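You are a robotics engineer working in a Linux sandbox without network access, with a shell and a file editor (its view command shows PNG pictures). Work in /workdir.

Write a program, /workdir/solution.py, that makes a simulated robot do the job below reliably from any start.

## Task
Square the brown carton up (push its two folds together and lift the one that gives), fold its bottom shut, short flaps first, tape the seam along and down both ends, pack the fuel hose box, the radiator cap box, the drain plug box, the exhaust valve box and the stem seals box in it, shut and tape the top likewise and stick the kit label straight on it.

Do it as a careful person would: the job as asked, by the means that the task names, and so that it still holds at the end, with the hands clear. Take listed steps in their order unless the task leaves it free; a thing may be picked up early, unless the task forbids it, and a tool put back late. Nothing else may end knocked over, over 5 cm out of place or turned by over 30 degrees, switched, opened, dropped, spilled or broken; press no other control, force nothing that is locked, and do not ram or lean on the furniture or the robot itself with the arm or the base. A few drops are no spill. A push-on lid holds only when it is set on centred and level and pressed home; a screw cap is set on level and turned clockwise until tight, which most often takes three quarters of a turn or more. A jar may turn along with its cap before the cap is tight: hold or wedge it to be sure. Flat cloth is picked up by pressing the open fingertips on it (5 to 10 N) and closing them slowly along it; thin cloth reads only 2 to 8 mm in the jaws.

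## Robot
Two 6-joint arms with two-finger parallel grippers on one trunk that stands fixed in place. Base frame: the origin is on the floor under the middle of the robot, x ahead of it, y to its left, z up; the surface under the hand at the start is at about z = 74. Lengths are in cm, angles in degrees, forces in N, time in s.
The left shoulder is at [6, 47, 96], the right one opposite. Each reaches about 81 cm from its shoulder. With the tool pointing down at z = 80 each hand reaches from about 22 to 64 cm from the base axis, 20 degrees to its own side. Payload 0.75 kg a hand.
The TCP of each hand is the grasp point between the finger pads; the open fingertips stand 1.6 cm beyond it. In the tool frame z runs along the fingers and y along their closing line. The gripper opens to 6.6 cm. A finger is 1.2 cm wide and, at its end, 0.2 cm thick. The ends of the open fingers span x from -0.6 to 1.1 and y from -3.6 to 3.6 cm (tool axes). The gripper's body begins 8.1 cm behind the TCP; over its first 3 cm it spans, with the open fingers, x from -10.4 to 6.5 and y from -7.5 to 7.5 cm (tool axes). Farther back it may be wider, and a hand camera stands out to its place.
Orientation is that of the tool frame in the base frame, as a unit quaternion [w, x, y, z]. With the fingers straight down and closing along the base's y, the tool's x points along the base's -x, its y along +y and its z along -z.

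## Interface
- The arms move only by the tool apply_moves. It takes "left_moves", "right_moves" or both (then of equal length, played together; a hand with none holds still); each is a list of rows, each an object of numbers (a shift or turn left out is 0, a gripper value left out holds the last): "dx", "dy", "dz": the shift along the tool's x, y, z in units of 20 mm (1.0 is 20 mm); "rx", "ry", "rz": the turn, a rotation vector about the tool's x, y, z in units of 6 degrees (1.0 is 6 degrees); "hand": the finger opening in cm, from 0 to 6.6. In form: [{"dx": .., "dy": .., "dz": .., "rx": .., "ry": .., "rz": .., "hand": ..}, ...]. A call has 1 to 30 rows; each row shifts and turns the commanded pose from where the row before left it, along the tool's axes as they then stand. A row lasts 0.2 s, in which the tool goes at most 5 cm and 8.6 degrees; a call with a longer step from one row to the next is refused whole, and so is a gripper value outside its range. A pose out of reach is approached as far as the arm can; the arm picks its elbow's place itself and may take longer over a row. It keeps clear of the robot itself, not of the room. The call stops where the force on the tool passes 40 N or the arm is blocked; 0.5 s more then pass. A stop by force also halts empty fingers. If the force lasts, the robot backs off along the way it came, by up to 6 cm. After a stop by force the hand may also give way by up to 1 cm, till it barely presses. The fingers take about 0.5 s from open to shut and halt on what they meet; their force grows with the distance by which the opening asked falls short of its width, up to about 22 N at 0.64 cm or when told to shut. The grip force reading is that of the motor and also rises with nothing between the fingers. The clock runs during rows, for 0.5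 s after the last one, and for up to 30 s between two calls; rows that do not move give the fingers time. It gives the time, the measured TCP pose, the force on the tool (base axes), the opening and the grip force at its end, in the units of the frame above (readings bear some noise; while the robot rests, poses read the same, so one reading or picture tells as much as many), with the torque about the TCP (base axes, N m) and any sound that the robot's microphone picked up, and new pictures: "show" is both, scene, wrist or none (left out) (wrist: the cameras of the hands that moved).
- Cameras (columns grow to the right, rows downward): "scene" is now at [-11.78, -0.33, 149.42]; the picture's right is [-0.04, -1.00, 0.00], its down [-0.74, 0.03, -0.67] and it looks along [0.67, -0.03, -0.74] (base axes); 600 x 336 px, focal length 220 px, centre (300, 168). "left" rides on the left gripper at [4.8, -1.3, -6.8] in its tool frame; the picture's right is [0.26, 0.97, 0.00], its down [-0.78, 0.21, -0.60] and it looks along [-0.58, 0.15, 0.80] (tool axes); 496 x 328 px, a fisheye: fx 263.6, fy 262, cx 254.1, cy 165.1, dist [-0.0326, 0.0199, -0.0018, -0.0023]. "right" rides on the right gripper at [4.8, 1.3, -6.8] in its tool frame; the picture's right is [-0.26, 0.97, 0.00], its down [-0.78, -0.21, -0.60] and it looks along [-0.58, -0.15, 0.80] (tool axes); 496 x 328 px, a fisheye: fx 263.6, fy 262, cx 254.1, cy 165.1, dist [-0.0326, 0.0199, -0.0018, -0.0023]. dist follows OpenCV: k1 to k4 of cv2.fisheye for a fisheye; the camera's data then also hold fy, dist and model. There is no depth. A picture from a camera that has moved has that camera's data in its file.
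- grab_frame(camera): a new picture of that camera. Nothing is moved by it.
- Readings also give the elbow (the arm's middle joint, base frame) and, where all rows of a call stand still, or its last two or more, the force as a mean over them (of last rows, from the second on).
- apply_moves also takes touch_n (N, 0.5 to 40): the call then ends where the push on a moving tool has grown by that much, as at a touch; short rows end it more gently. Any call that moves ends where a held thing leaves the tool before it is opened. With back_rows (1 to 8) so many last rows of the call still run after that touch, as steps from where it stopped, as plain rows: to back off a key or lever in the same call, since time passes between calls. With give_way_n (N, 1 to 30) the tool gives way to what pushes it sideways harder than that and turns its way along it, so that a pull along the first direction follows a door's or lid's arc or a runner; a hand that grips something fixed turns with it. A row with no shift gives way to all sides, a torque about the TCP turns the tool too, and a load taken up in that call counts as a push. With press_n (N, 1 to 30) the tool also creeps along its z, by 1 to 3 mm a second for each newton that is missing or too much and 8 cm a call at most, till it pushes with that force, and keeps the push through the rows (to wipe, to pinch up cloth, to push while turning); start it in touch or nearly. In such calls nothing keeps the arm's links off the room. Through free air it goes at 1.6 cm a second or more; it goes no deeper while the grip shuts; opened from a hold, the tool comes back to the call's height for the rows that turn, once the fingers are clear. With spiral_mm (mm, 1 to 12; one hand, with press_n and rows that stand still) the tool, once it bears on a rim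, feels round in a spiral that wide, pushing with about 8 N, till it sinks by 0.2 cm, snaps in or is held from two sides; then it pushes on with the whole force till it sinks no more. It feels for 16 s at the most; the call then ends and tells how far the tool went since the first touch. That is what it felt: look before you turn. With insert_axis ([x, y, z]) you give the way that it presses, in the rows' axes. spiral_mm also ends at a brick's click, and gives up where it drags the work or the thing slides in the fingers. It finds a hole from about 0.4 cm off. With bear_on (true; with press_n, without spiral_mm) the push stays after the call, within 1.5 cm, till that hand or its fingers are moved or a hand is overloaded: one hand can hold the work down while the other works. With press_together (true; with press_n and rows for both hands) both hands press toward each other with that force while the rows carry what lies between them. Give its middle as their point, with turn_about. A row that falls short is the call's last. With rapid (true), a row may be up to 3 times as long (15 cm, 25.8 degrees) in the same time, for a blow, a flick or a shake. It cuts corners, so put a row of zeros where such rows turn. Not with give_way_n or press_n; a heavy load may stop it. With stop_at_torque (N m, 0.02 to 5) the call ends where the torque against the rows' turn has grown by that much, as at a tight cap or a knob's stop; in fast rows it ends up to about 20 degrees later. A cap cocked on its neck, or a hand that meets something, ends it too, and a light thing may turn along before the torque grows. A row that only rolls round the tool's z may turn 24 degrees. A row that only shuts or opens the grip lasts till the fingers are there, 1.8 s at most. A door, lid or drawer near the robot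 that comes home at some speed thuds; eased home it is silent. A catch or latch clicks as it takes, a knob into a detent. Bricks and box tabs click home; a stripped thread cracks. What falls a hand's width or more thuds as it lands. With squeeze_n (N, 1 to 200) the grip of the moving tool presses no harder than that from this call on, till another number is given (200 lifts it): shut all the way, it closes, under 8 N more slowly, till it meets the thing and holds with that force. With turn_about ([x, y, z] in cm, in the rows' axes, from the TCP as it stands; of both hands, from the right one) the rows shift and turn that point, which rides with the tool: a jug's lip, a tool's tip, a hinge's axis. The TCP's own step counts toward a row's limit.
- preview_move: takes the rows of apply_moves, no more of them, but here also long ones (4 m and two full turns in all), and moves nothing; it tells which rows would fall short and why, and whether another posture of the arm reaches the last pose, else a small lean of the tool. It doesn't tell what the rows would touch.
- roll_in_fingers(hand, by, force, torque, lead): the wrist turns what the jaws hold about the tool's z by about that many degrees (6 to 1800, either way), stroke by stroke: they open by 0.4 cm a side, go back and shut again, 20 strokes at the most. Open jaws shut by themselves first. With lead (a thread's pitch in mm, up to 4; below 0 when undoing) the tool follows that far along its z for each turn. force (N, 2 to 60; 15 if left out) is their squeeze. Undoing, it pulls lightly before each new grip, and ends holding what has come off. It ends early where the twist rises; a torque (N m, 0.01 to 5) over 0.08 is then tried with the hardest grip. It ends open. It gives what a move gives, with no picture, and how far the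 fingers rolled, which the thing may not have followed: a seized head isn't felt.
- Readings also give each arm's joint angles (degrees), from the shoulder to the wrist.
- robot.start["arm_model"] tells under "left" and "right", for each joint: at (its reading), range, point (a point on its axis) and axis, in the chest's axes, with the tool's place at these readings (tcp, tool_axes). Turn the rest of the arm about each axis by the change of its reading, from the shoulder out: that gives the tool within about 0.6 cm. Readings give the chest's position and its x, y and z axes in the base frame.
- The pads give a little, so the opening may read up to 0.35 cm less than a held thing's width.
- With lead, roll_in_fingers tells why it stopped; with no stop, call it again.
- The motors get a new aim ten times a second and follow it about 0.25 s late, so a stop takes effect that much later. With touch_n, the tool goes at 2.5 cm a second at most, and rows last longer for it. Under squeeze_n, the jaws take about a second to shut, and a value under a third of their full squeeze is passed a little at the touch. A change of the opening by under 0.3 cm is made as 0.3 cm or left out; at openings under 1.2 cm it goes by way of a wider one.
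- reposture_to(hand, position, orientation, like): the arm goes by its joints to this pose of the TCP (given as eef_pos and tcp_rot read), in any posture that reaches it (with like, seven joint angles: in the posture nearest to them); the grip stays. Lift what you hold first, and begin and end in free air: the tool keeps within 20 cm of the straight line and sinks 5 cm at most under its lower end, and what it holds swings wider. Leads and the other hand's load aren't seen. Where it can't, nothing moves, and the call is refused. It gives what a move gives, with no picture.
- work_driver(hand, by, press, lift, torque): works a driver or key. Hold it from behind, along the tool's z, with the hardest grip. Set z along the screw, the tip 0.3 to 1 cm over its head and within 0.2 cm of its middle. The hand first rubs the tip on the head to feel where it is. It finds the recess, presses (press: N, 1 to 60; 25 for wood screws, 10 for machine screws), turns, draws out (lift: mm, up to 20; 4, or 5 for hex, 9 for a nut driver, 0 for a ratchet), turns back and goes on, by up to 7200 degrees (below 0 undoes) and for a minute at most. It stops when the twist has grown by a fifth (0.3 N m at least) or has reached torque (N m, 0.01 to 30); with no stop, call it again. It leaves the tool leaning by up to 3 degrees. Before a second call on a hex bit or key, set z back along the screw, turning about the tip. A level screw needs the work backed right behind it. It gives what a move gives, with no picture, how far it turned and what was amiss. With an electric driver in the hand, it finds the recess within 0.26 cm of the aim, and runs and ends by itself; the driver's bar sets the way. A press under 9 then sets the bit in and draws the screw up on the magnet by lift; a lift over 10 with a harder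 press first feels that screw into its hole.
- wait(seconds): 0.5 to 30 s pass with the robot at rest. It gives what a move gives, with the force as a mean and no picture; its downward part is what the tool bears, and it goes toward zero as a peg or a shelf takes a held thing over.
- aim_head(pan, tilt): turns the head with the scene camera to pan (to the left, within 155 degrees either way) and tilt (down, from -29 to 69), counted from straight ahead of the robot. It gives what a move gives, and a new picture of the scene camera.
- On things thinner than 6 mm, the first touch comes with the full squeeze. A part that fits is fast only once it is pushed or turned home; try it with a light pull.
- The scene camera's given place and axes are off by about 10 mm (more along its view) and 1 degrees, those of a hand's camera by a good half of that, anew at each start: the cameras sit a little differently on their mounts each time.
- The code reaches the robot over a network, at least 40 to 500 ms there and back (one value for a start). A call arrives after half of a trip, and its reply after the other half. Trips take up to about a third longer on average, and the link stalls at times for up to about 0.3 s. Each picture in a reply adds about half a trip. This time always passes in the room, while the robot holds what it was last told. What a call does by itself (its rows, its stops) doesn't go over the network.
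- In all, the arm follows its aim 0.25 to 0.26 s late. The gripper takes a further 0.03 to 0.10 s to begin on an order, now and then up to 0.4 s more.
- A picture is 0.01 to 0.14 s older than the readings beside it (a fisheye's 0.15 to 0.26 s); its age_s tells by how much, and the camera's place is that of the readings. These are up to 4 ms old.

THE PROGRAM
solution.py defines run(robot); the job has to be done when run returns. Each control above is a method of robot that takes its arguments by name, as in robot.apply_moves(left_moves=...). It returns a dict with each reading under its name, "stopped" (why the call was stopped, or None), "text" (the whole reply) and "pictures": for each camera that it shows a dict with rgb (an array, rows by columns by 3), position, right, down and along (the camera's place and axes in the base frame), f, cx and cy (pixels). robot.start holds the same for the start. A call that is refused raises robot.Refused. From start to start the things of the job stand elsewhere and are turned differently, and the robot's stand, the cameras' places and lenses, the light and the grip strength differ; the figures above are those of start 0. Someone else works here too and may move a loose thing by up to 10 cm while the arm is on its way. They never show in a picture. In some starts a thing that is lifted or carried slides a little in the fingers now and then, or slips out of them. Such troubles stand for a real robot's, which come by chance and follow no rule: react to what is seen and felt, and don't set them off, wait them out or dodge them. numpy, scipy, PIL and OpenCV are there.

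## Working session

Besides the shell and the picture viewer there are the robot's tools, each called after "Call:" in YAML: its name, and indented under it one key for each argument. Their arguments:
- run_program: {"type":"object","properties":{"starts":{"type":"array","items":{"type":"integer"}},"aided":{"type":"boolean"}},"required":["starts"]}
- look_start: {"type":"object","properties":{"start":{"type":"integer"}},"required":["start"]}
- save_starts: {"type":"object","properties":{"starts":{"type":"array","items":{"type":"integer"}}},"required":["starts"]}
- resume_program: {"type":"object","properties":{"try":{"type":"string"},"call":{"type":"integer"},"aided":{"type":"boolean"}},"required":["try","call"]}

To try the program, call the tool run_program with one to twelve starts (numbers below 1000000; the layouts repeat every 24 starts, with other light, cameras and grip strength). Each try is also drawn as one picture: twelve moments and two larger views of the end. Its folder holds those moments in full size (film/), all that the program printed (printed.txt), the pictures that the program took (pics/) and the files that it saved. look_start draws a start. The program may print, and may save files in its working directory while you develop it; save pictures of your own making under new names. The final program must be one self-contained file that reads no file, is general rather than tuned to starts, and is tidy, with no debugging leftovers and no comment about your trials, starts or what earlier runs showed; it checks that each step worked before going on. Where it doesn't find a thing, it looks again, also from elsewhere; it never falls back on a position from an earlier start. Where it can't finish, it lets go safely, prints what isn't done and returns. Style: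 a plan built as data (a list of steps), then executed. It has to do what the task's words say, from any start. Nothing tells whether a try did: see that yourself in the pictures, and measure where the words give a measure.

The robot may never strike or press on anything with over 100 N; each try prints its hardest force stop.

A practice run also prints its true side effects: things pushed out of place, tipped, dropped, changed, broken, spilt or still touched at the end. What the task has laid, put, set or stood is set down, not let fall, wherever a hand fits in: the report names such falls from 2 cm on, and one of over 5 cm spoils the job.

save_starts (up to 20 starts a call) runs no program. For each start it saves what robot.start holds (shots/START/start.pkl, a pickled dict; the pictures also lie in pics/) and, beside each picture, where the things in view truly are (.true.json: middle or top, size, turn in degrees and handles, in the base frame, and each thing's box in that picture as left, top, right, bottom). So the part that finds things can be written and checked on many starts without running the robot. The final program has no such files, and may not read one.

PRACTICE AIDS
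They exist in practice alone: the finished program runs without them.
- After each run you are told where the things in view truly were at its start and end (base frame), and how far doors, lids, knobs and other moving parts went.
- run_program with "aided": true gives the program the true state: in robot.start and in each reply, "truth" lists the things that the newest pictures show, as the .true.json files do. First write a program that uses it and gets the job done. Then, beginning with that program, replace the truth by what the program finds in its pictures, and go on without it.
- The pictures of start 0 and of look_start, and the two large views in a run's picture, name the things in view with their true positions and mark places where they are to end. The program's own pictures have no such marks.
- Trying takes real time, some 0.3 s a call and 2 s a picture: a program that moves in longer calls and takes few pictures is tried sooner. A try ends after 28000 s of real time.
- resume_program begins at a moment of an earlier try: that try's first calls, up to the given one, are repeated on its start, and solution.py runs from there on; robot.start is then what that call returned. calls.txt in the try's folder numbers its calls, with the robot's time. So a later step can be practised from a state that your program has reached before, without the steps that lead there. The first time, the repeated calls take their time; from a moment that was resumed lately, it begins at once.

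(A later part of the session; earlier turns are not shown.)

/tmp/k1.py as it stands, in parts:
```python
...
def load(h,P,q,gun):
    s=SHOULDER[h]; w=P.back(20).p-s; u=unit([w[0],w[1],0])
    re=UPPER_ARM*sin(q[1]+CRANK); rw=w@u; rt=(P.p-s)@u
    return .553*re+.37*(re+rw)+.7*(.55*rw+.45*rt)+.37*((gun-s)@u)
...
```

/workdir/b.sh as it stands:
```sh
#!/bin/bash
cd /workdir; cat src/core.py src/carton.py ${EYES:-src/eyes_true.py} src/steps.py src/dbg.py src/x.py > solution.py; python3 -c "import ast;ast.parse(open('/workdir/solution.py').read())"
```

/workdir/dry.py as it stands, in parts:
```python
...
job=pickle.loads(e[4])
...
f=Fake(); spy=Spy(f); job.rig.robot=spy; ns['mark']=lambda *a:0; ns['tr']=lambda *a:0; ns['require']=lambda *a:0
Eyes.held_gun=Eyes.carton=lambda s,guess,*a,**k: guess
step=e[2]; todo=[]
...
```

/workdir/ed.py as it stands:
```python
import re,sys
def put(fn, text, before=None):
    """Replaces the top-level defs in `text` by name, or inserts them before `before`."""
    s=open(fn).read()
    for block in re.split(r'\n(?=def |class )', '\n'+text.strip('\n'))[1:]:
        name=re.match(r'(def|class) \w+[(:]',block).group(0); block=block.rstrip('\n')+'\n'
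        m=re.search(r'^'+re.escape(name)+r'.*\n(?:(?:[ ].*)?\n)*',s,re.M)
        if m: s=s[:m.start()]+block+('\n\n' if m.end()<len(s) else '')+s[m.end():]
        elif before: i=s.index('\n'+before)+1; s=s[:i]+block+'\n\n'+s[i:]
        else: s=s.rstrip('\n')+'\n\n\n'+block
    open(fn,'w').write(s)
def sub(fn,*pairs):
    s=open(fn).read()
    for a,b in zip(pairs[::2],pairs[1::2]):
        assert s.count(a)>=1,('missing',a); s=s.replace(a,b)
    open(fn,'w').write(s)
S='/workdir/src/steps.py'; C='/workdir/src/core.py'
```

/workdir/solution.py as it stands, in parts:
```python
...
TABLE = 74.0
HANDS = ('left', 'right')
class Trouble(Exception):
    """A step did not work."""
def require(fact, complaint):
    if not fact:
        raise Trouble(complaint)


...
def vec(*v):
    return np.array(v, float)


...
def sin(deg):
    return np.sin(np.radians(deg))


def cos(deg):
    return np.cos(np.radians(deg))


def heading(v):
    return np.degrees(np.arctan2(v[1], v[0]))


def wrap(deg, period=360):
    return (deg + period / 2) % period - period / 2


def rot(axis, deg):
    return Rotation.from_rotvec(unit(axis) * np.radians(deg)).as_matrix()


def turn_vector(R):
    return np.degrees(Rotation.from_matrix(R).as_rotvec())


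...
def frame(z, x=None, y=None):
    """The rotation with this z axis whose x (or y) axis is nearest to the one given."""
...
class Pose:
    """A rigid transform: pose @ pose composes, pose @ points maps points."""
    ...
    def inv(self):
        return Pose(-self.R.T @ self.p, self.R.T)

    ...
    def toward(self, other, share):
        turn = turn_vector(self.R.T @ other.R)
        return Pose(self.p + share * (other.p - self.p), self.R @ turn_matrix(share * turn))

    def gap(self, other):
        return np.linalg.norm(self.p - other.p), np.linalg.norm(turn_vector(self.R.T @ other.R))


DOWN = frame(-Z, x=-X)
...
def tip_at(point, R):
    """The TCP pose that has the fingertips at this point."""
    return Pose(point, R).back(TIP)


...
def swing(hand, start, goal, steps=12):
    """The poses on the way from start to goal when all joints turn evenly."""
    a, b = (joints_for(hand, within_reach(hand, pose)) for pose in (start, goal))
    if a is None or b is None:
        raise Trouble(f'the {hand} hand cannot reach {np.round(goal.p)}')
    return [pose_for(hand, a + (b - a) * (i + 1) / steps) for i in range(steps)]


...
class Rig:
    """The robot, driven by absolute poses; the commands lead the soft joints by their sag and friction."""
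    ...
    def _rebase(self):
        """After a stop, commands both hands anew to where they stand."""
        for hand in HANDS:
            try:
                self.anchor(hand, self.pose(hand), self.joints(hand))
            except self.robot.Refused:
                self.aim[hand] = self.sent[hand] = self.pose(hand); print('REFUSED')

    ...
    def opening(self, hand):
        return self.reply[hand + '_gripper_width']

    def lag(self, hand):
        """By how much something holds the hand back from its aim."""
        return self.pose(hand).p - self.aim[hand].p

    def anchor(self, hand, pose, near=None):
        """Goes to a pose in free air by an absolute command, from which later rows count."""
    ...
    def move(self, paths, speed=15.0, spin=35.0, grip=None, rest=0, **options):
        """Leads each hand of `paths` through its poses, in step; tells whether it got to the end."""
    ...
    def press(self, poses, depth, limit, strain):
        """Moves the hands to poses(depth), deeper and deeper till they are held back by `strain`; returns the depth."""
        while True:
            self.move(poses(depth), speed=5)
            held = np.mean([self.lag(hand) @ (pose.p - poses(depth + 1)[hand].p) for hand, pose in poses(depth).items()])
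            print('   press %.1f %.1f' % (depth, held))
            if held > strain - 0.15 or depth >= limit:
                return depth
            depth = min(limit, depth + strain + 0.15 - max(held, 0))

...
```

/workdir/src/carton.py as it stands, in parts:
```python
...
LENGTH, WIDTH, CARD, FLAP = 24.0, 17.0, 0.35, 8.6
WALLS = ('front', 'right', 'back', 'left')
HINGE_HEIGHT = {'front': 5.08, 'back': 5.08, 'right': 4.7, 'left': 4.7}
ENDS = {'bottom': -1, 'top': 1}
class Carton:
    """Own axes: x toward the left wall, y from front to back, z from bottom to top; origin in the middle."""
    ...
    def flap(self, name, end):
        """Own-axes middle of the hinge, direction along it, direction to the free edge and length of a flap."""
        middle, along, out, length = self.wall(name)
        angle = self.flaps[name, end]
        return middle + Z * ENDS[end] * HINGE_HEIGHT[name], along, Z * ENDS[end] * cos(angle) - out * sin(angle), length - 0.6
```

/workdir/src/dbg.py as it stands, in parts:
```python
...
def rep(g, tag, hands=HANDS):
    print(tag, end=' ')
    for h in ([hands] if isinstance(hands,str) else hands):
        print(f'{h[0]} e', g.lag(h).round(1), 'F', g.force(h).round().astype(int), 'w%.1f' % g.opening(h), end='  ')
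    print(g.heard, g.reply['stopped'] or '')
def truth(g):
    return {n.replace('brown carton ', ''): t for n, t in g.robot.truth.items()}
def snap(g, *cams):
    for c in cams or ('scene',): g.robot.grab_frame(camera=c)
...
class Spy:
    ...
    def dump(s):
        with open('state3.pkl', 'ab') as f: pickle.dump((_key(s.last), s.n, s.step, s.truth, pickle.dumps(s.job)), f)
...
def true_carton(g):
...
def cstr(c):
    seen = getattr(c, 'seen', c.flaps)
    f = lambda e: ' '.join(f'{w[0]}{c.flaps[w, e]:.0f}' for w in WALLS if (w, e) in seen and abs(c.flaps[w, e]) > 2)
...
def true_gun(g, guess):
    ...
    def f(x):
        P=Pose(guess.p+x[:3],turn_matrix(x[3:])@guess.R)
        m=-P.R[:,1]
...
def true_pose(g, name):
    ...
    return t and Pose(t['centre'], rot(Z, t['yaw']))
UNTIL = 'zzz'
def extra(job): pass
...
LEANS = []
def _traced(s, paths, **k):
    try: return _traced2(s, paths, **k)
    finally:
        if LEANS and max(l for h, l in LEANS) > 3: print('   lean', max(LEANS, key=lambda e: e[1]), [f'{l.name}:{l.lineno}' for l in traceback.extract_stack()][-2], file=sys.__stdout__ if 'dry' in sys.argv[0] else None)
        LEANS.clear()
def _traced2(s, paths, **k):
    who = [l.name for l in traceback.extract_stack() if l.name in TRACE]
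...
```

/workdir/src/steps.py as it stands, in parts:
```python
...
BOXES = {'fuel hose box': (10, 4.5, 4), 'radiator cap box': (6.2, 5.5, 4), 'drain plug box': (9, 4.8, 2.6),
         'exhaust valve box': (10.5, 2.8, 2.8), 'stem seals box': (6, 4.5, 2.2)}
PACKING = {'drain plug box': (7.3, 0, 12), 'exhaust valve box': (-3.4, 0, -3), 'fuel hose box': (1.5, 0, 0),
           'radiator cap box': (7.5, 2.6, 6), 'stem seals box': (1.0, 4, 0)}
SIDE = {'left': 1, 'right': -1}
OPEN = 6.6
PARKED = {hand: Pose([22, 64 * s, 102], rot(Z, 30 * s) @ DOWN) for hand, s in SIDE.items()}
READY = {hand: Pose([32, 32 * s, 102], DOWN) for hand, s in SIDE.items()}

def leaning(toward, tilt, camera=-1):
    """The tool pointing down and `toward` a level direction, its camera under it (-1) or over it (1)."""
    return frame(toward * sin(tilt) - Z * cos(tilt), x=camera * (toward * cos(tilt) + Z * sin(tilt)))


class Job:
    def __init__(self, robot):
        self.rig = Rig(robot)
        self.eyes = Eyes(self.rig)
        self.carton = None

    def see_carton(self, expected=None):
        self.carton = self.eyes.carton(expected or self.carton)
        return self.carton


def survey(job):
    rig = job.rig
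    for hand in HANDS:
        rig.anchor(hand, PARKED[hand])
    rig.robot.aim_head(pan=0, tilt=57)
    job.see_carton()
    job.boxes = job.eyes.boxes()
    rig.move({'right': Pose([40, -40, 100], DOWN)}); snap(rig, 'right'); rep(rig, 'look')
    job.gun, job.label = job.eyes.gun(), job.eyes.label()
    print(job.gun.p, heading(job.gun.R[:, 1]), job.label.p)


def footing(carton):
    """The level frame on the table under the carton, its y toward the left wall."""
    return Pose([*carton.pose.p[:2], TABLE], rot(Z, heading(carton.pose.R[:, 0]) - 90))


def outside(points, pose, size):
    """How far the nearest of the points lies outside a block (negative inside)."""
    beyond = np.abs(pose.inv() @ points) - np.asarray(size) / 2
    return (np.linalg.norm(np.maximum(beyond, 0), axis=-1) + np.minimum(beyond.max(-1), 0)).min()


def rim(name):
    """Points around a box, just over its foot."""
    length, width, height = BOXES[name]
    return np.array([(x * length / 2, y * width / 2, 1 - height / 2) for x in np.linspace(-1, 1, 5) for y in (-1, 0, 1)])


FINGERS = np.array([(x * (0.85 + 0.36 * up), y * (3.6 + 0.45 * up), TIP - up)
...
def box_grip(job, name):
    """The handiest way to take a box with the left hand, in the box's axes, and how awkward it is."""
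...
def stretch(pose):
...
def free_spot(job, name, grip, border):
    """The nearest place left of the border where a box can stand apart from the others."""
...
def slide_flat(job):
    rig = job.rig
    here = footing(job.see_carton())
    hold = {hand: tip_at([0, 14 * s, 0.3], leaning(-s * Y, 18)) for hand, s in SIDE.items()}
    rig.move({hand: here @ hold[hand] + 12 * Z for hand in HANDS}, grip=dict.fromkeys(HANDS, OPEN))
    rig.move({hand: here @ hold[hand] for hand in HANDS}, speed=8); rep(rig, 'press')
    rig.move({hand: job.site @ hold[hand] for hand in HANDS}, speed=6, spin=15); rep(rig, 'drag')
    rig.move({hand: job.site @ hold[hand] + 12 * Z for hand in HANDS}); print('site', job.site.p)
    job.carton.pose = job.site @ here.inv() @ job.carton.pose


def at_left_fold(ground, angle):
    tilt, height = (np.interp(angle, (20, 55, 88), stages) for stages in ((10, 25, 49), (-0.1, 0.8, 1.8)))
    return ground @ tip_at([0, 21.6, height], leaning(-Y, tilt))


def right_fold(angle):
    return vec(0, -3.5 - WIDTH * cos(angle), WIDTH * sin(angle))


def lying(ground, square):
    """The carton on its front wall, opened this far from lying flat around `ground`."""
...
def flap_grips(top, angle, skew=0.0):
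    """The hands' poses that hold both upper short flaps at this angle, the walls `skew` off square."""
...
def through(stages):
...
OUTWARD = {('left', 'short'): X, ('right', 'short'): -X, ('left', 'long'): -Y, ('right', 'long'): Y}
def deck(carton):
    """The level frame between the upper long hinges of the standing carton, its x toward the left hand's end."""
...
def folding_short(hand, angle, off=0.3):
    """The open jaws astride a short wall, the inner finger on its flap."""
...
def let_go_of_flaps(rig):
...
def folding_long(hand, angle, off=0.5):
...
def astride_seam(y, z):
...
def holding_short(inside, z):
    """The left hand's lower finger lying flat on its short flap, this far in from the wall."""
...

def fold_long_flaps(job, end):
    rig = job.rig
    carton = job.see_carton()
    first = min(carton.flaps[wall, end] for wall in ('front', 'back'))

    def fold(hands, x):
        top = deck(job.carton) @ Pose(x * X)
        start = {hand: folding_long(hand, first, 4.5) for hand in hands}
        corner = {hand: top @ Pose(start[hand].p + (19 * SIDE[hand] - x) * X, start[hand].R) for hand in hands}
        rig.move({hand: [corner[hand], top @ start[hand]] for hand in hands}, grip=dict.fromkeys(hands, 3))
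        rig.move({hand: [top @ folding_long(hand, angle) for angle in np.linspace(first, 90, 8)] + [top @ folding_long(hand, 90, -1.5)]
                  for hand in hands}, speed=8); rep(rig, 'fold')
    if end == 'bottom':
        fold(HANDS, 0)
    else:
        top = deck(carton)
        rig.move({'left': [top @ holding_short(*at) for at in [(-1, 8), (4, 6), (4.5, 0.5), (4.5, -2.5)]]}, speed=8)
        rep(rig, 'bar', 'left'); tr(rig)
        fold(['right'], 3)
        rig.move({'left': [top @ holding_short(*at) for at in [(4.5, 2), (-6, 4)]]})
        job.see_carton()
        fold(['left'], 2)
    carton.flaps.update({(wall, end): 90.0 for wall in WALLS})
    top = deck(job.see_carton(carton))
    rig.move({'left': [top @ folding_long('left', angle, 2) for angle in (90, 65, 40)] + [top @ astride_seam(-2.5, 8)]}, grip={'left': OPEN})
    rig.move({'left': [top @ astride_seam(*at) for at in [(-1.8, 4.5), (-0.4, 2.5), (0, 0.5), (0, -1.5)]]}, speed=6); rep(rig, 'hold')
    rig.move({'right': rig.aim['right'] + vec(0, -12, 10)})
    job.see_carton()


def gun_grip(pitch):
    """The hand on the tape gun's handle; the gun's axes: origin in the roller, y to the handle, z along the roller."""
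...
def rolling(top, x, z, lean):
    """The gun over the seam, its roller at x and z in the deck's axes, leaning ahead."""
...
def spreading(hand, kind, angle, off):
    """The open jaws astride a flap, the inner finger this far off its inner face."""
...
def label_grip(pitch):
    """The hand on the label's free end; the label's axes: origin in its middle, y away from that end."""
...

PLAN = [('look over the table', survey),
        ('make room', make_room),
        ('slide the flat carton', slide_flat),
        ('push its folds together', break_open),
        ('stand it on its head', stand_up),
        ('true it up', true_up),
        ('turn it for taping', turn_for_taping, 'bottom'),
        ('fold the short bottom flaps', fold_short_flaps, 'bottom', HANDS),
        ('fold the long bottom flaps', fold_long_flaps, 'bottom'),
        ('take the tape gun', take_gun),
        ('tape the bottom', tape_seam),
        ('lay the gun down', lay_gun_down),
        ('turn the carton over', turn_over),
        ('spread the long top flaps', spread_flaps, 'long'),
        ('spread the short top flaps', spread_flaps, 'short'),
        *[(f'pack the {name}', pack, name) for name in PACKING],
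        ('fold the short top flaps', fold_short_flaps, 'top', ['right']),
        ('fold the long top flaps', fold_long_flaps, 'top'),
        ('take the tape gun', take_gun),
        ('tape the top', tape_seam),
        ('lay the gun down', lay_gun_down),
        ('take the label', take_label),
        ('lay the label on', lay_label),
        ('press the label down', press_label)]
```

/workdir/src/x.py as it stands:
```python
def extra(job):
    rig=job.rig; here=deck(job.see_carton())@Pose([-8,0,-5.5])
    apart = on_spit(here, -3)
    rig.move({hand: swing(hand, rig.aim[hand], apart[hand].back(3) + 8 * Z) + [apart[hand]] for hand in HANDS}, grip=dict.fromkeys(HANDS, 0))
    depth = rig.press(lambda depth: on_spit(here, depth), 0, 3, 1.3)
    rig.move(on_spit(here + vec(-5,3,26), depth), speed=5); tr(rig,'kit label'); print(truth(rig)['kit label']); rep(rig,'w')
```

View /workdir/v/a.png

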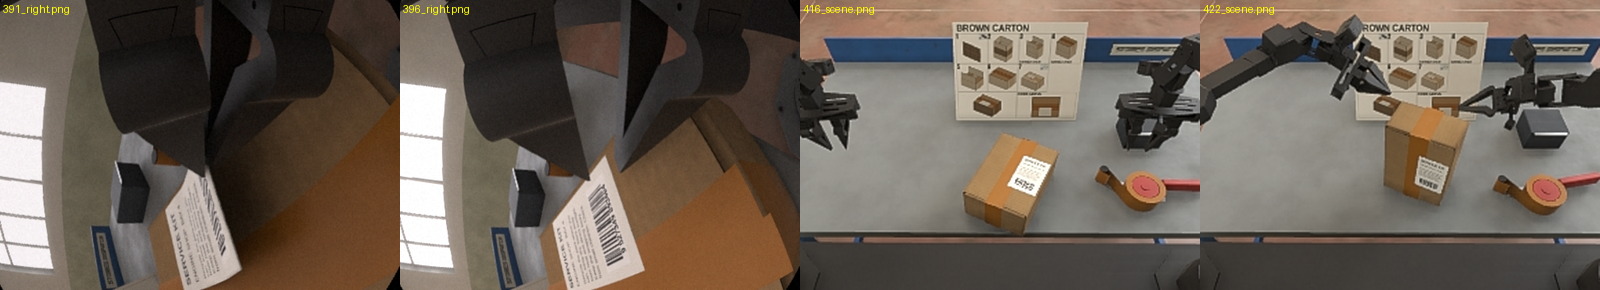

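```bash
cd /workdir; cp src/steps.py old/steps_v1.py; cp src/dbg.py old/dbg_v1.py; python3 - <<'E'
from ed import *
import re
s=open(S).read()
s=re.sub(r"; (rep|tr|snap|print|lab)\(.*","",s)
s=re.sub(r"\n +(rep|tr|snap|print)\([^;\n]*\n","\n",s)
s=re.sub(r'def lab\(.*?\n\n\n','',s,flags=re.S)
open(S,'w').write(s)
put(S,'''
class Job:
    """The robot and what it knows about the things on the table."""

    def __init__(self, robot):
        self.rig = Rig(robot)
        self.eyes = Eyes(self.rig)
        self.carton = self.boxes = self.gun = self.label = None
        self.site = self.bench = self.hold = None

    def see_carton(self, expected=None):
        self.carton = self.eyes.carton(expected or self.carton)
        return self.carton

    def approach(self, poses, **options):
        """Brings the hands to poses(carton), anew whenever the carton is then seen elsewhere."""
        for _ in range(3):
            before = self.carton.pose
            self.rig.move(poses(self.carton), **options)
            shift, turn = self.see_carton().pose.gap(before)
            if shift < 1.5 and turn < 6:
                break
        return self.carton


def survey(job):
    rig, eyes = job.rig, job.eyes
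    rig.robot.aim_head(pan=0, tilt=57)
    for hand in HANDS:
        rig.anchor(hand, READY[hand])
    eyes.calibrate()
    rig.move(PARKED, speed=22, grip=both(OPEN))
    job.carton, job.boxes, job.gun, job.label = eyes.flat_carton(), eyes.boxes(BOXES), eyes.gun(), eyes.label()
    job.site = Pose([44, max(job.gun.p[1] + 30, job.label.p[1] + 39, -2), TABLE])
    job.bench = Pose([36, max(job.gun.p[1] + 18, job.label.p[1] + 22, -5), TABLE], rot(Z, 145))


def take_box(job, name):
    """Lifts a box off the table; returns the grip on it."""
    rig = job.rig
    for _ in range(6):
        grip = box_grip(job, name)[1]
        rig.move({'left': swing('left', rig.aim['left'], (job.boxes[name] @ grip).back(6) + 4 * Z)}, grip={'left': OPEN})
        planned, seen = job.boxes[name], job.eyes.box(name, job.boxes[name])
        if seen and seen.gap(planned)[0] < 3.5:
            rig.move({'left': (seen @ grip).back(3.5)}, speed=8)
            job.boxes[name] = job.eyes.box(name, seen) or seen
            at = job.boxes[name] @ grip
            rig.move({'left': [at.back(3.2), at]}, speed=5)
            rig.grip({'left': 0}, squeeze_n=10)
            rig.move({'left': at + 8 * Z}, speed=10)
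            if abs(rig.opening('left') - BOXES[name][1]) < 0.5:
                straight = frame(grip.R[:, 2] * vec(1, 0, 1), y=Y * np.sign(grip.R[1, 1]))
                return Pose(straight @ grip.R.T @ grip.p, straight)
            rig.move({'left': at}, speed=8)
            rig.grip({'left': OPEN})
        look_for_boxes(job)
    raise Trouble(f'the {name} could not be picked up')


def look_for_boxes(job):
    rig = job.rig
    above = rig.aim['left'] + max(0, 90 - rig.aim['left'].p[2]) * Z
    rig.move({'left': [above] + swing('left', above, PARKED['left'])}, speed=22, grip={'left': OPEN})
    job.boxes = job.eyes.boxes(job.boxes)


def make_room(job):
    rig = job.rig
    border = max(job.site.p[1] + 27, 33)
    for _ in range(12):
        cost = {name: box_grip(job, name)[0] for name in job.boxes}
        astray = [name for name, box in job.boxes.items()
                  if (box @ rim(name))[:, 1].min() < border - 1.5 or stretch(box) > 58 or cost[name] > 3]
        if not astray:
            return rig.move(READY, speed=22)
        name = min(astray, key=cost.get)
        grip = take_box(job, name)
        at = free_spot(job, name, grip, border) @ grip
        rig.move({'left': swing('left', rig.aim['left'], at + 8 * Z) + [at + 2 * Z]})
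        rig.move({'left': at}, speed=5)
        rig.grip({'left': OPEN})
        look_for_boxes(job)
    raise Trouble('the boxes are still in the way')


def on_flat(ground, height):
    return {hand: ground @ tip_at([0, 14 * s, height], leaning(-s * Y, 18)) for hand, s in SIDE.items()}


def slide_flat(job):
    rig = job.rig
    for _ in range(3):
        here = footing(job.approach(lambda carton: on_flat(footing(carton), 9), grip=both(OPEN)))
        depth = rig.press(lambda depth: on_flat(here, -depth), -0.5, 1.5, 1)
        rig.move(on_flat(job.site, -depth), speed=6, spin=15)
        rig.move(on_flat(job.site, 12))
        job.carton.pose = job.site @ here.inv() @ job.carton.pose
        shift, turn = footing(job.see_carton()).gap(job.site)
        if shift < 3 and turn < 8:
            return
    raise Trouble('the flat carton does not slide')


def at_folds(ground, tilt, angle, push):
    """The left hand stopping one fold of the flat carton, the right one pushing the other, raised to this angle."""
    lean, height = (np.interp(angle, (20, 55, 88), stages) for stages in ((10, 25, 49), (-0.1, 0.8, 1.8)))
    fold = vec(0, push - 3.5 - WIDTH * cos(angle), WIDTH * sin(angle) + np.interp(angle, (50, 80), (-0.2, -1.5)))
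    return {'left': ground @ tip_at([0, 21.6, height], leaning(-Y, lean)),
            'right': ground @ tip_at(fold, leaning(Y, np.interp(angle, (60, 95), (tilt, 48))))}


def break_open(job):
    """Pushes the flat carton's two folds together and lifts the right one."""
    rig = job.rig
    for tilt in (36, 42, 30, 38):
        ground = footing(job.approach(lambda carton: at_folds(footing(carton) + 9 * Z, tilt, 0, -2),
                                      grip={'left': OPEN, 'right': 3.5}, squeeze_n=200))
        hands = partial(at_folds, ground, tilt)
        push = -2.0
        rig.move(hands(0, push), speed=8)
        for _ in range(4):
            strain = (rig.lag('left') - rig.lag('right')) @ ground.R[:, 1]
            if strain < 1.7:
                push += 2.6 - 1.1 * strain
                rig.move(hands(0, push), speed=4)
        rig.move(through([hands(angle, push - ease) for angle, ease in [(5, 0), (10, 0), (18, 0.5), (30, 1.3), (45, 1.8), (60, 2)]]), speed=4)
        opened = job.see_carton([lying(ground, 60), lying(ground, 2)]).square > 30
        if opened:
            rig.move(through([hands(angle, push - 2.3) for angle in (75, 88, 98)]), speed=5)
        back = (85, 70, 55, 40, 25, 20) if opened else (40, 20, 5)
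        rig.move(through([hands(angle, push - 3.5) for angle in back] + [hands(back[-1], -3)]), speed=10)
        rig.move({hand: [rig.aim[hand] + vec(0, s, 9), READY[hand]] for hand, s in SIDE.items()})
        if job.see_carton([lying(ground, 29), lying(ground, 2)]).square > 17:
            return
    raise Trouble('the flat carton does not open')


def on_back_flap(hinge, rise, pitch):
    return hinge @ Pose(6.8 * vec(-cos(rise), 0, sin(rise)), frame(rot(Y, pitch) @ rot(Z, -35) @ X, x=Y))


def back_hinge(carton):
    return Pose(carton.pose @ carton.flap('back', 'bottom')[0], footing(carton).R) @ Pose([0, 4.5, -0.2])


def stand_up(job):
    """Lifts the lying carton by its upper bottom flap and sets it down on its top flaps."""
    rig = job.rig
    carton = job.approach(lambda carton: {'left': swing('left', rig.aim['left'], on_back_flap(back_hinge(carton), 0, 38) + vec(-2.4, 0, 8))},
                          grip={'left': OPEN})
    hinge, ground = back_hinge(carton), footing(carton)
    rig.move({'left': [on_back_flap(hinge, 0, 38) + vec(x, 0, 1.2) for x in (-2.4, 1.2)]}, speed=8)
    rig.move({'left': on_back_flap(hinge, 0, 0).turned(ground.R[:, 1], 17, ground @ ((FLAP + DECK) * X))}, speed=8)
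    rig.grip({'left': 0}, squeeze_n=200)
    require(holds_card(rig, 'left'), 'the bottom flap was missed')
    rig.move({'left': [on_back_flap(Pose([x, -1, TABLE + z]), rise, rise)
                       for x, z, rise in [(39, 22.5, 30), (40, 24, 60), (42, 21.5, 82), (42, 18.8, 90)]]}, speed=8, spin=25)
    rig.grip({'left': OPEN})
    rig.move({'left': [rig.aim['left'] + vec(0, 6, 5.5), READY['left'] + 6 * Z]})
    job.see_carton(Carton(Pose([36, 1, 87.6], frame(-Z, x=Y)), 47))


def holds_card(rig, hand):
    return 0.1 < rig.opening(hand) < 0.8


def take_short_flaps(job):
    """Grips both upper short flaps; returns the deck."""
    rig = job.rig

    def grips(carton, back=0):
        poses = flap_grips(deck(carton), min(-8, np.mean(carton.upper('short'))), carton.pose.R[2, 2] * (90 - carton.square))
        return {hand: pose.back(back) for hand, pose in poses.items()}
    rig.move({hand: pose + 8 * SIDE[hand] * Y for hand, pose in grips(job.carton, 6).items()}, grip=both(OPEN))
    rig.move(grips(job.approach(lambda carton: grips(carton, 6))), speed=10)
    rig.grip(both(0), squeeze_n=200)
    require(all(holds_card(rig, hand) for hand in HANDS), 'the short flaps were missed')
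    return deck(job.carton)


def turn_for_taping(job):
    rig = job.rig
    here = take_short_flaps(job)
    there = job.bench + (here.p[2] - TABLE) * Z
    rig.move(through([flap_grips(here.toward(there, share), -12) for share in np.linspace(0, 1, 7)]), speed=8, spin=25)
    let_go_of_flaps(rig)
    job.carton.pose = there @ here.inv() @ job.carton.pose
    shift, turn = deck(job.see_carton()).gap(there)
    require(shift < 4 and turn < 15, 'the carton did not follow the hands')


def fold_short_flaps(job, creasing):
    """Folds both in; the `creasing` hands pinch theirs against the wall, so that it stays down."""
    rig = job.rig
    first = min(job.carton.upper('short'))
    rig.move({hand: deck(job.carton) @ folding_short(hand, first, 4) + 6 * Z for hand in HANDS}, grip=both(OPEN))
    top = deck(job.approach(lambda carton: {hand: deck(carton) @ folding_short(hand, first, 4) for hand in HANDS}))
    rig.move({hand: [top @ folding_short(hand, angle) for angle in np.linspace(first, 105, 8)] for hand in HANDS}, speed=8)
    rig.move({hand: [top @ folding_short(hand, 125), top @ tip_at([SIDE[hand] * (LENGTH / 2 - 0.7), SIDE[hand], -4.2], folding_short(hand, 125).R)]
              for hand in creasing}, speed=6)
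    rig.grip(dict.fromkeys(creasing, 1.3), squeeze_n=200)
    rig.grip(dict.fromkeys(creasing, OPEN))
    rig.move({hand: [top @ folding_short(hand, angle, 2) for angle in (90, 60, 30)] + [top @ folding_short(hand, 0, 5)] for hand in HANDS})
    job.see_carton(job.carton.folded({wall: 100 if wall in creasing else 57 for wall in HANDS}))


def push_long_flaps(job, hands, x):
    rig = job.rig
    first = min(job.carton.upper('long'))
    top = deck(job.carton) @ Pose(x * X)
    start = {hand: folding_long(hand, first, 4.5) for hand in hands}
    corner = {hand: top @ (start[hand] + (19 * SIDE[hand] - x) * X) for hand in hands}
    rig.move({hand: [corner[hand], top @ start[hand]] for hand in hands}, grip=dict.fromkeys(hands, 3))
    rig.move({hand: [top @ folding_long(hand, angle) for angle in np.linspace(first, 90, 8)] for hand in hands}, speed=8)
    rig.press(lambda depth: {hand: top @ folding_long(hand, 90, -depth) for hand in hands}, 1, 3, 2)
    job.see_carton(job.carton.folded({job.carton.long_wall(hand): 90 for hand in hands}))


def fold_long_bottom_flaps(job):
    push_long_flaps(job, HANDS, 0)


def fold_long_top_flaps(job):
    """The boxes leave no room to crease the left short flap, so it is held till the first long flap covers it."""
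    rig, top = job.rig, deck(job.carton)
    rig.move({'left': [top @ holding_short(*at) for at in [(-1, 8), (4, 6), (4.5, 0.5), (4.5, -2.2)]]}, speed=8)
    job.carton = job.carton.folded({'left': 92})
    push_long_flaps(job, ['right'], 3)
    rig.move({'left': [top @ holding_short(*at) for at in [(4.5, 2), (-6, 4)]]})
    push_long_flaps(job, ['left'], 2)


def hold_seam(job):
    rig, top = job.rig, deck(job.carton)
    rig.move({'left': [top @ folding_long('left', angle, 2) for angle in (90, 65, 40)] + [top @ astride_seam(-2.5, 8)]}, grip={'left': OPEN})
    rig.move({'left': [top @ astride_seam(*at) for at in [(-1.8, 4.5), (-0.4, 2.5), (0, 0.5)]]}, speed=6)
    rig.press(lambda depth: {'left': top @ astride_seam(0, -depth)}, 1, 3, 2.4)
    rig.move({'right': [rig.aim['right'] + vec(0, -12, 10), READY['right']]})
    require(min(job.see_carton().upper('long')) > 70, 'the long flaps are not held shut')


def take_gun(job):
    rig = job.rig
    for _ in range(4):
        rig.move({'right': swing('right', rig.aim['right'], (job.gun @ gun_grip(55)).back(10) + 8 * Z)
                  + [(job.gun @ gun_grip(55)).back(7)]}, grip={'right': OPEN})
        seen = job.eyes.near_gun(job.gun)
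        if seen and seen.gap(job.gun)[0] < 4:
            job.gun, grip = seen, seen @ gun_grip(55)
            rig.move({'right': [grip.back(5), grip]}, speed=6)
            rig.grip({'right': 0}, squeeze_n=200)
            rig.load['right'] = 1
            rig.move({'right': grip + 20 * Z}, speed=5)
            if holds_gun(rig):
                job.hold = gun_grip(51) + -0.6 * Y
                return rig.move({'right': swing('right', rig.aim['right'], rolling(deck(job.carton), -18, 4, -10) @ job.hold)}, spin=25)
            rig.load['right'] = 0
        rig.move({'right': swing('right', rig.aim['right'] + 5 * Z, PARKED['right'])}, grip={'right': OPEN})
        job.gun = job.eyes.gun()
    raise Trouble('the tape gun could not be picked up')


def holds_gun(rig):
    return 1.6 < rig.opening('right') < 3.2


def tape_seam(job):
    rig, top = job.rig, deck(job.carton)

    def roll(*stages, speed=5):
        rig.move({'right': [rolling(top, *stage) @ job.hold for stage in stages]}, speed=speed, spin=25)

    def sight():
        require(holds_gun(rig), 'the tape gun slipped out of the hand')
        job.hold = job.eyes.held_gun(job.hold)
    sight()
    roll((-17, 2, -15), (-16.5, -4.5, -20), speed=8)
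    sight()
    roll((-11, -4.5, -20), (-11, -1, -20), (-11.8, 1, -20), (-12.5, 3, -20), (-11.3, 2.8, -3))
    sight()
    roll((-11, 0.7, -3), (-3, 0.7, 0))
    aside = tip_at([0, -6, 0], leaning(Y, 45))
    rig.move({'left': [top @ astride_seam(0, 4), top @ astride_seam(-9, 4), top @ (aside + vec(3, -5, 4))]}, grip={'left': 3})
    rig.move({'left': [top @ aside + 3 * Z, top @ aside + -1.8 * Z]}, speed=6)
    roll((11.5, 0.7, 3), (13, 1.5, 3), (16, 2.2, 10), (17, 2, 58))
    sight()
    roll((15, -1.5, 58), (11.3, -1.5, 58), (11, -5, 58))
    roll((13, -5, 45), (16, -5, 30), (20, -3, 25), (24, 1, 20), (22, 10, 0), speed=7)
    rig.move({'right': rolling(top, -5, 8, 0) @ job.hold + -14 * Y})
    sight()
    rig.move({'left': [rig.aim['left'] + 6 * Z, READY['left']]})
    require(job.eyes.taped(job.see_carton()), 'the tape did not stick all along the seam')


def lay_gun_down(job):
    rig = job.rig
    grip = job.gun @ job.hold
    rig.move({'right': swing('right', rig.aim['right'], grip + 20 * Z) + [grip + 4 * Z]}, speed=12, spin=25)
    rig.move({'right': grip}, speed=3)
    rig.load['right'] = 0
    rig.grip({'right': OPEN})
    rig.move({'right': [grip.back(8)] + swing('right', grip.back(10) + 8 * Z, PARKED['right'])})
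    job.gun = job.eyes.gun()
    rig.move({'right': READY['right']}, speed=22)


def on_spit(axle, depth, spin):
    """The shut fingertips pressed this deep into both long walls, and spun this far on their points."""
    return {hand: axle @ tip_at(OUTWARD[hand, 'long'] * (WIDTH / 2 + CARD - depth),
                                rot(Y, roll) @ leaning(-OUTWARD[hand, 'long'], 62) @ rot(Z, SIDE[hand] * (spin - 130)))
            for hand, roll in zip(HANDS, (15, -45))}


def turn_over(job):
    """Lifts the carton between two fingertips, near its open end, so that its weight swings it upright."""
    rig = job.rig

    def axle(carton):
        pose = carton.pose
        return Pose(pose @ (4.3 * Z), rot(Z, 145 + wrap(heading(pose.R[:, 1]) - 55, 180))) @ Pose(1.2 * pose.R[2, 2] * X)
    for _ in range(4):
        here = axle(job.approach(lambda carton: {hand: swing(hand, rig.aim[hand], pose + 6 * Z)
                                                 for hand, pose in on_spit(axle(carton), -6, 0).items()}, grip=both(0)))
        rig.move(on_spit(here, -3, 0))
        depth = rig.press(lambda depth: on_spit(here, depth, 0), 0.5, 3, 1)
        rig.move(on_spit(here + 13 * Z, depth, 40), speed=4)
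        rig.move(through([on_spit(job.bench @ Pose([-3, 0, 21]), depth, spin) for spin in range(60, 150, 20)]), speed=6)
        drop = rig.press(lambda drop: on_spit(job.bench @ Pose([2, 0, -drop]), depth, 140), -11.5, -8, 0.5)
        there = job.bench @ Pose([2, 0, -drop])
        rig.move(on_spit(there, -3, 140), speed=4)
        rig.move({hand: swing(hand, rig.aim[hand].back(4) + 9 * Z, READY[hand]) for hand in HANDS})
        turned = [job.carton.carried(there @ Pose(R=rot(Y, turn)) @ here.inv()) for turn in (180, 90, 0, -90)]
        if job.see_carton(turned).pose.R[2, 2] > 0.7:
            return
    raise Trouble('the carton could not be turned over')


def spread_flaps(job, kind):
    rig = job.rig
    for last in (-70, -85):
        first = np.mean(job.carton.upper(kind))
        top = deck(job.approach(lambda carton: {hand: deck(carton) @ spreading(hand, kind, first, 3) + 7 * Z for hand in HANDS}, grip=both(OPEN)))
        rig.move({hand: [top @ spreading(hand, kind, first, 3)] + [top @ spreading(hand, kind, angle, 0) for angle in np.linspace(first, last, 4)]
                  for hand in HANDS}, speed=8)
        rig.move({hand: [top @ spreading(hand, kind, -30, 2), top @ spreading(hand, kind, -10, 2) + 7 * Z, READY[hand]] for hand in HANDS})
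        if max(job.see_carton(job.carton.folded(dict.fromkeys(PAIRS[kind], -29))).upper(kind)) < -17:
            return
    raise Trouble(f'the {kind} flaps do not stay spread')


def pack(job, name):
    rig = job.rig
    x, floor, lean = PACKING[name]
    _, width, height = BOXES[name]
    grip = take_box(job, name)
    del job.boxes[name]
    rig.move({'left': rig.aim['left'] + 14 * Z})
    top = deck(job.see_carton())
    place = top @ Pose([x, 1, floor + height / 2 - 9.5], rot(Z, 90 * np.sign(grip.R[0, 0])))
    at = (place.turned(top.R[:, 1], -lean) + width / 2 * sin(abs(lean)) * Z) @ grip
    over = at + (top.p[2] + 15 - at.p[2]) * Z
    rig.move({'left': swing('left', rig.aim['left'], over)})
    rig.move({'left': at + 3 * Z}, speed=10)
    rig.move({'left': at}, speed=4)
    require(abs(rig.opening('left') - width) < 0.6, f'the {name} slipped out of the hand')
    rig.grip({'left': min(OPEN, width + 1)})
    rig.move({'left': [at.back(4), over]}, speed=10)
    rig.grip({'left': OPEN})
    require(job.eyes.box(name, place), f'the {name} is not seen in the carton')
    rig.move({'left': swing('left', over, READY['left'])})


def take_label(job):
    rig = job.rig
    rig.move({'right': PARKED['right']}, speed=22, grip={'right': OPEN})
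    job.label = job.eyes.label()
    rig.anchor('right', job.label @ (label_grip(20) + vec(0, -4, 12)), np.zeros(6))
    rig.move({'right': job.label @ (label_grip(36) + vec(0, -4, 3))}, speed=6)
    job.label = job.eyes.near_label(job.label)
    rig.grip({'right': 3.5})
    rig.move({'right': [job.label @ (label_grip(36) + vec(0, back, 1.2)) for back in (-4, -0.5)]}, speed=4)
    rig.grip({'right': 0}, squeeze_n=200)
    rig.move({'right': job.label @ (label_grip(15) + vec(0, 2, 14))}, speed=5)


def lay_label(job):
    rig = job.rig
    spot = deck(job.see_carton()) @ LABEL_SPOT
    way = [rig.aim['right'].toward(spot @ (label_grip(25) + 11 * Z), share) for share in np.linspace(0, 1, 7)]
    rig.move({'right': way})
    seen = job.eyes.held_label(spot)
    rig.move({'right': [spot @ seen.inv() @ spot @ (label_grip(25) + z * Z) for z in (10, 3.5)]}, speed=4)
    job.eyes.held_label(spot)
    rig.grip({'right': 1.5})
    rig.move({'right': rig.aim['right'] + -4 * spot.R[:, 1]}, speed=3)
    rig.move({'right': way[::-1]})
    rig.anchor('right', READY['right'])


def press_label(job):
    rig = job.rig
    top = deck(job.see_carton())
    label = job.eyes.laid_label(top @ LABEL_SPOT)
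    for y in (0, -3.8, 3.8):
        at = tip_at(label @ (y * Y), top.R @ frame(-Z, x=X))
        rig.move({'right': at + 3 * Z}, grip={'right': 3.5})
        rig.press(lambda depth: {'right': at + -depth * Z}, 1, 3, 1.3)
        rig.move({'right': at + 3 * Z})
    rig.move({'right': [rig.aim['right'] + 5 * Z, READY['right']]})
    spot = deck(job.see_carton()) @ LABEL_SPOT
    require(job.eyes.laid_label(spot).gap(spot)[1] < 6, 'the label is askew')
''', before='PLAN = ')
s=open(S).read()
for n in ('at_left_fold','right_fold','fold_long_flaps'): s=re.sub(r'def '+n+r'\(.*?\n\n\n(?=def )','',s,count=1,flags=re.S)
s=s[:s.index('PLAN = ')]+'''PLAN = [('look over the table', survey),
        ('make room', make_room),
        ('slide the flat carton within reach', slide_flat),
        ('push its folds together', break_open),
        ('stand it on its head', stand_up),
        ('square it up', true_up),
        ('turn it for taping', turn_for_taping),
        ('fold the short bottom flaps', fold_short_flaps, HANDS),
        ('fold the long bottom flaps', fold_long_bottom_flaps),
        ('hold the bottom shut', hold_seam),
        ('take the tape gun', take_gun),
        ('tape the bottom', tape_seam),
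        ('lay the tape gun down', lay_gun_down),
        ('turn the carton over', turn_over),
        ('spread the long top flaps', spread_flaps, 'long'),
        ('spread the short top flaps', spread_flaps, 'short'),
        *[(f'pack the {name}', pack, name) for name in PACKING],
        ('fold the short top flaps', fold_short_flaps, ['right']),
        ('fold the long top flaps', fold_long_top_flaps),
        ('hold the top shut', hold_seam),
        ('take the tape gun again', take_gun),
        ('tape the top', tape_seam),
        ('put the tape gun back', lay_gun_down),
        ('take the label', take_label),
        ('lay the label on', lay_label),
        ('press the label down', press_label)]
'''
s=s.replace("dict.fromkeys(HANDS, OPEN)","both(OPEN)").replace("def leaning(","def both(value):\n    return dict.fromkeys(HANDS, value)\n\n\ndef leaning(")
open(S,'w').write(s)
sub(C,"import re\n","import re\nfrom functools import partial\n","            print('   press %.1f %.1f' % (depth, held))\n","","; print('REFUSED')","")
sub('src/carton.py',"HINGE_HEIGHT = {'front': 5.08, 'back': 5.08, 'right': 4.7, 'left': 4.7}","PAIRS = {'long': ('front', 'back'), 'short': ('left', 'right')}\nDECK = 5.08\nHINGE_HEIGHT = {'front': DECK, 'back': DECK, 'right': 4.7, 'left': 4.7}")
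open('src/carton.py','a').write('''
    @property
    def end(self):
        """The end that is up."""
        return 'top' if self.pose.R[2, 2] > 0 else 'bottom'

    def upper(self, kind):
        return [self.flaps[wall, self.end] for wall in PAIRS[kind]]

    def long_wall(self, hand):
        """The long wall on this hand's side."""
        return 'front' if (hand == 'left') == (self.end == 'top') else 'back'

    def folded(self, angles):
        return Carton(self.pose, self.square, self.flaps | {(wall, self.end): angle for wall, angle in angles.items()})

    def carried(self, motion):
        """The carton after a rigid motion; opposite walls are alike, so the left one is kept on the left."""
        pose = motion @ self.pose
        if pose.R[:, 0] @ vec(-1, 1, 0) > -0.1:
            return Carton(pose, self.square, self.flaps)
        opposite = dict(zip(WALLS, WALLS[2:] + WALLS[:2]))
        return Carton(pose @ Pose(R=rot(Z, 180)), self.square, {(opposite[wall], end): angle for (wall, end), angle in self.flaps.items()})
''')
E
cat > src/eyes_true.py <<'E'


class TrueEyes:
    def __init__(self, rig): self.rig = rig
    def calibrate(self):
        rig = self.rig
        for k, (x, y, z) in enumerate([(32, 24, 92), (40, 10, 82), (28, 10, 95)]):
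            rig.move({hand: tip_at([x, y * s, z], DOWN) for hand, s in SIDE.items()}, grip=both(0)); record(rig, 'tips', None, 'scene')
            if k == 1: rig.grip(both(OPEN)); record(rig, 'jaws', None, 'left', 'right')
    def flat_carton(self):
        record(self.rig, 'survey', None, 'scene'); return true_carton(self.rig)
    def carton(self, guess):
        record(self.rig, 'carton', guess, 'scene'); c = merged_carton(self.rig, guess); print('     T:', cstr(c)); return c
    def boxes(self, names):
        record(self.rig, 'boxes', list(names), 'scene'); return {name: true_pose(self.rig, name) for name in names}
    def box(self, name, guess):
        record(self.rig, 'box', (name, guess), 'left'); P = true_pose(self.rig, name)
        return P if P.gap(guess)[1] < 90 else P.turned(Z, 180)
    def gun(self):
        record(self.rig, 'gun', None, 'scene')
        if 'red tape gun' not in truth(self.rig): self.rig.move({'right': Pose([40, -40, 100], DOWN)}); snap(self.rig, 'right')
        return true_gun(self.rig, Pose([35, -25, 76.9], frame(Z, y=-Y)))
    def near_gun(self, guess):
        record(self.rig, 'near_gun', guess, 'right'); return true_gun(self.rig, guess)
    def label(self):
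        record(self.rig, 'label', None, 'scene'); return true_pose(self.rig, 'kit label')
    def near_label(self, guess):
        record(self.rig, 'near_label', guess, 'right'); return true_pose(self.rig, 'kit label')
    def held_label(self, spot):
        record(self.rig, 'held_label', spot, 'right', 'scene'); P = true_pose(self.rig, 'kit label'); P.p[2] = spot.p[2]; return P
    def laid_label(self, spot):
        record(self.rig, 'laid_label', spot, 'scene'); P = true_pose(self.rig, 'kit label'); print('label off', (spot.inv() @ P).p, round(heading((spot.inv() @ P).R[:, 0]))); return P
    def taped(self, carton): return True
    def on_table(self, points):
        return points[:, 0].min() > 30 and points[:, 1].max() < max(58, true_pose(self.rig, 'kit label').p[1] + 95)
    def held_gun(self, hold):
        record(self.rig, 'held_gun', hold, 'right', 'scene')
        G = self.rig.pose('right') @ hold.inv(); P = true_gun(self.rig, G); top = deck(self.rig.robot.job.carton).inv()
        print('  gun at', top @ G.p, 'off', top @ P.p - top @ G.p, top.R @ turn_vector(P.R @ G.R.T))
        return P.inv() @ self.rig.pose('right')
Eyes = TrueEyes
E
python3 - <<'E'
from ed import *
D='/workdir/src/dbg.py'
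sub(D,"UNTIL = 'zzz'","""def record(g, kind, arg, *cams):
    pics = {c: g.robot.grab_frame(camera=c)['pictures'][c] for c in cams}
    who = [l.name for l in traceback.extract_stack()]; who = who[who.index('run') + 1]
    with open('rec.pkl', 'ab') as f:
        pickle.dump(dict(kind=kind, who=who, n=g.robot.n, arg=arg, pics=pics, truth=truth(g), reply={k: v for k, v in g.reply.items() if k not in ('pictures', 'truth')}), f)
def merged_carton(g, guess):
    c = true_carton(g); seen = dict.fromkeys(c.flaps, np.nan) | c.seen
    c = Carton(c.pose, c.square, seen).carried(Pose()); guess = min(np.atleast_1d(guess), key=lambda o: o.pose.gap(c.pose)[1])
    c.flaps = {k: guess.flaps[k] if np.isnan(v) else v for k, v in c.flaps.items()}
    return c
UNTIL = 'zzz'""","""        LEANS.clear()""","""        LEANS.clear()
        if s.heard or max(np.linalg.norm(s.lag(h)) for h in paths) > 0.9: rep(s, '  ' + [f'{l.name}:{l.lineno}' for l in traceback.extract_stack() if l.name not in ('press', 'grip', 'approach', 'roll')][-2], list(paths))""","> 3: print('   lean'","> 25: print('   lean'")
sub('dry.py',"Eyes.held_gun=Eyes.carton=lambda s,guess,*a,**k: guess","""class Blind:
    held_gun=near_gun=near_label=held_label=laid_label=lambda s,g,*a: g
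    def carton(s,g,*a,**k): return np.atleast_1d(g)[0]
    def box(s,n,g): f.w['left']=BOXES[n][1]; return g
    def boxes(s,n): return job.boxes
    def gun(s): return job.gun
    def label(s): return job.label
    def __getattr__(s,n): return lambda *a,**k: True
job.eyes=Blind()""")
E
echo "" > src/x.py; ./b.sh; grep -n "rep(\|tr(\|snap(\|print(" src/steps.py; ./dry.py 070 94; python3 -m pyflakes solution.py 2>/dev/null | head
```

```text
pack the drain plug box 11 left pack:860 [63.0, 59.0, 50.0, 6.0, 81.0, 116.0]
pack the exhaust valve box 5 left pack:860 [60.0, 65.0, 39.0, -2.0, 65.0, 116.0]
pack the fuel hose box 8 left pack:860 [62.0, 62.0, 42.0, 0.0, 75.0, 117.0]
pack the stem seals box 8 left pack:860 [62.0, 62.0, 38.0, -0.0, 80.0, 117.0]
fold the short top flaps 9 right approach:437 [19.0, 61.0, 35.0, 39.0, 93.0, -41.0]
take the label 6 right take_label:884 [-7.0, 8.0, 131.0, 169.0, 37.0, -83.0]Traceback (most recent call last):
  File "/workdir/./dry.py", line 42, in <module>
    with contextlib.redirect_stdout(io.StringIO()): action(job,*args)
                                                    ~~~~~~^^^^^^^^^^^
  File "solution.py", line 889, in lay_label
    spot = deck(job.see_carton()) @ LABEL_SPOT
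                                    ^^^^^^^^^^
NameError: name 'LABEL_SPOT' is not defined
```

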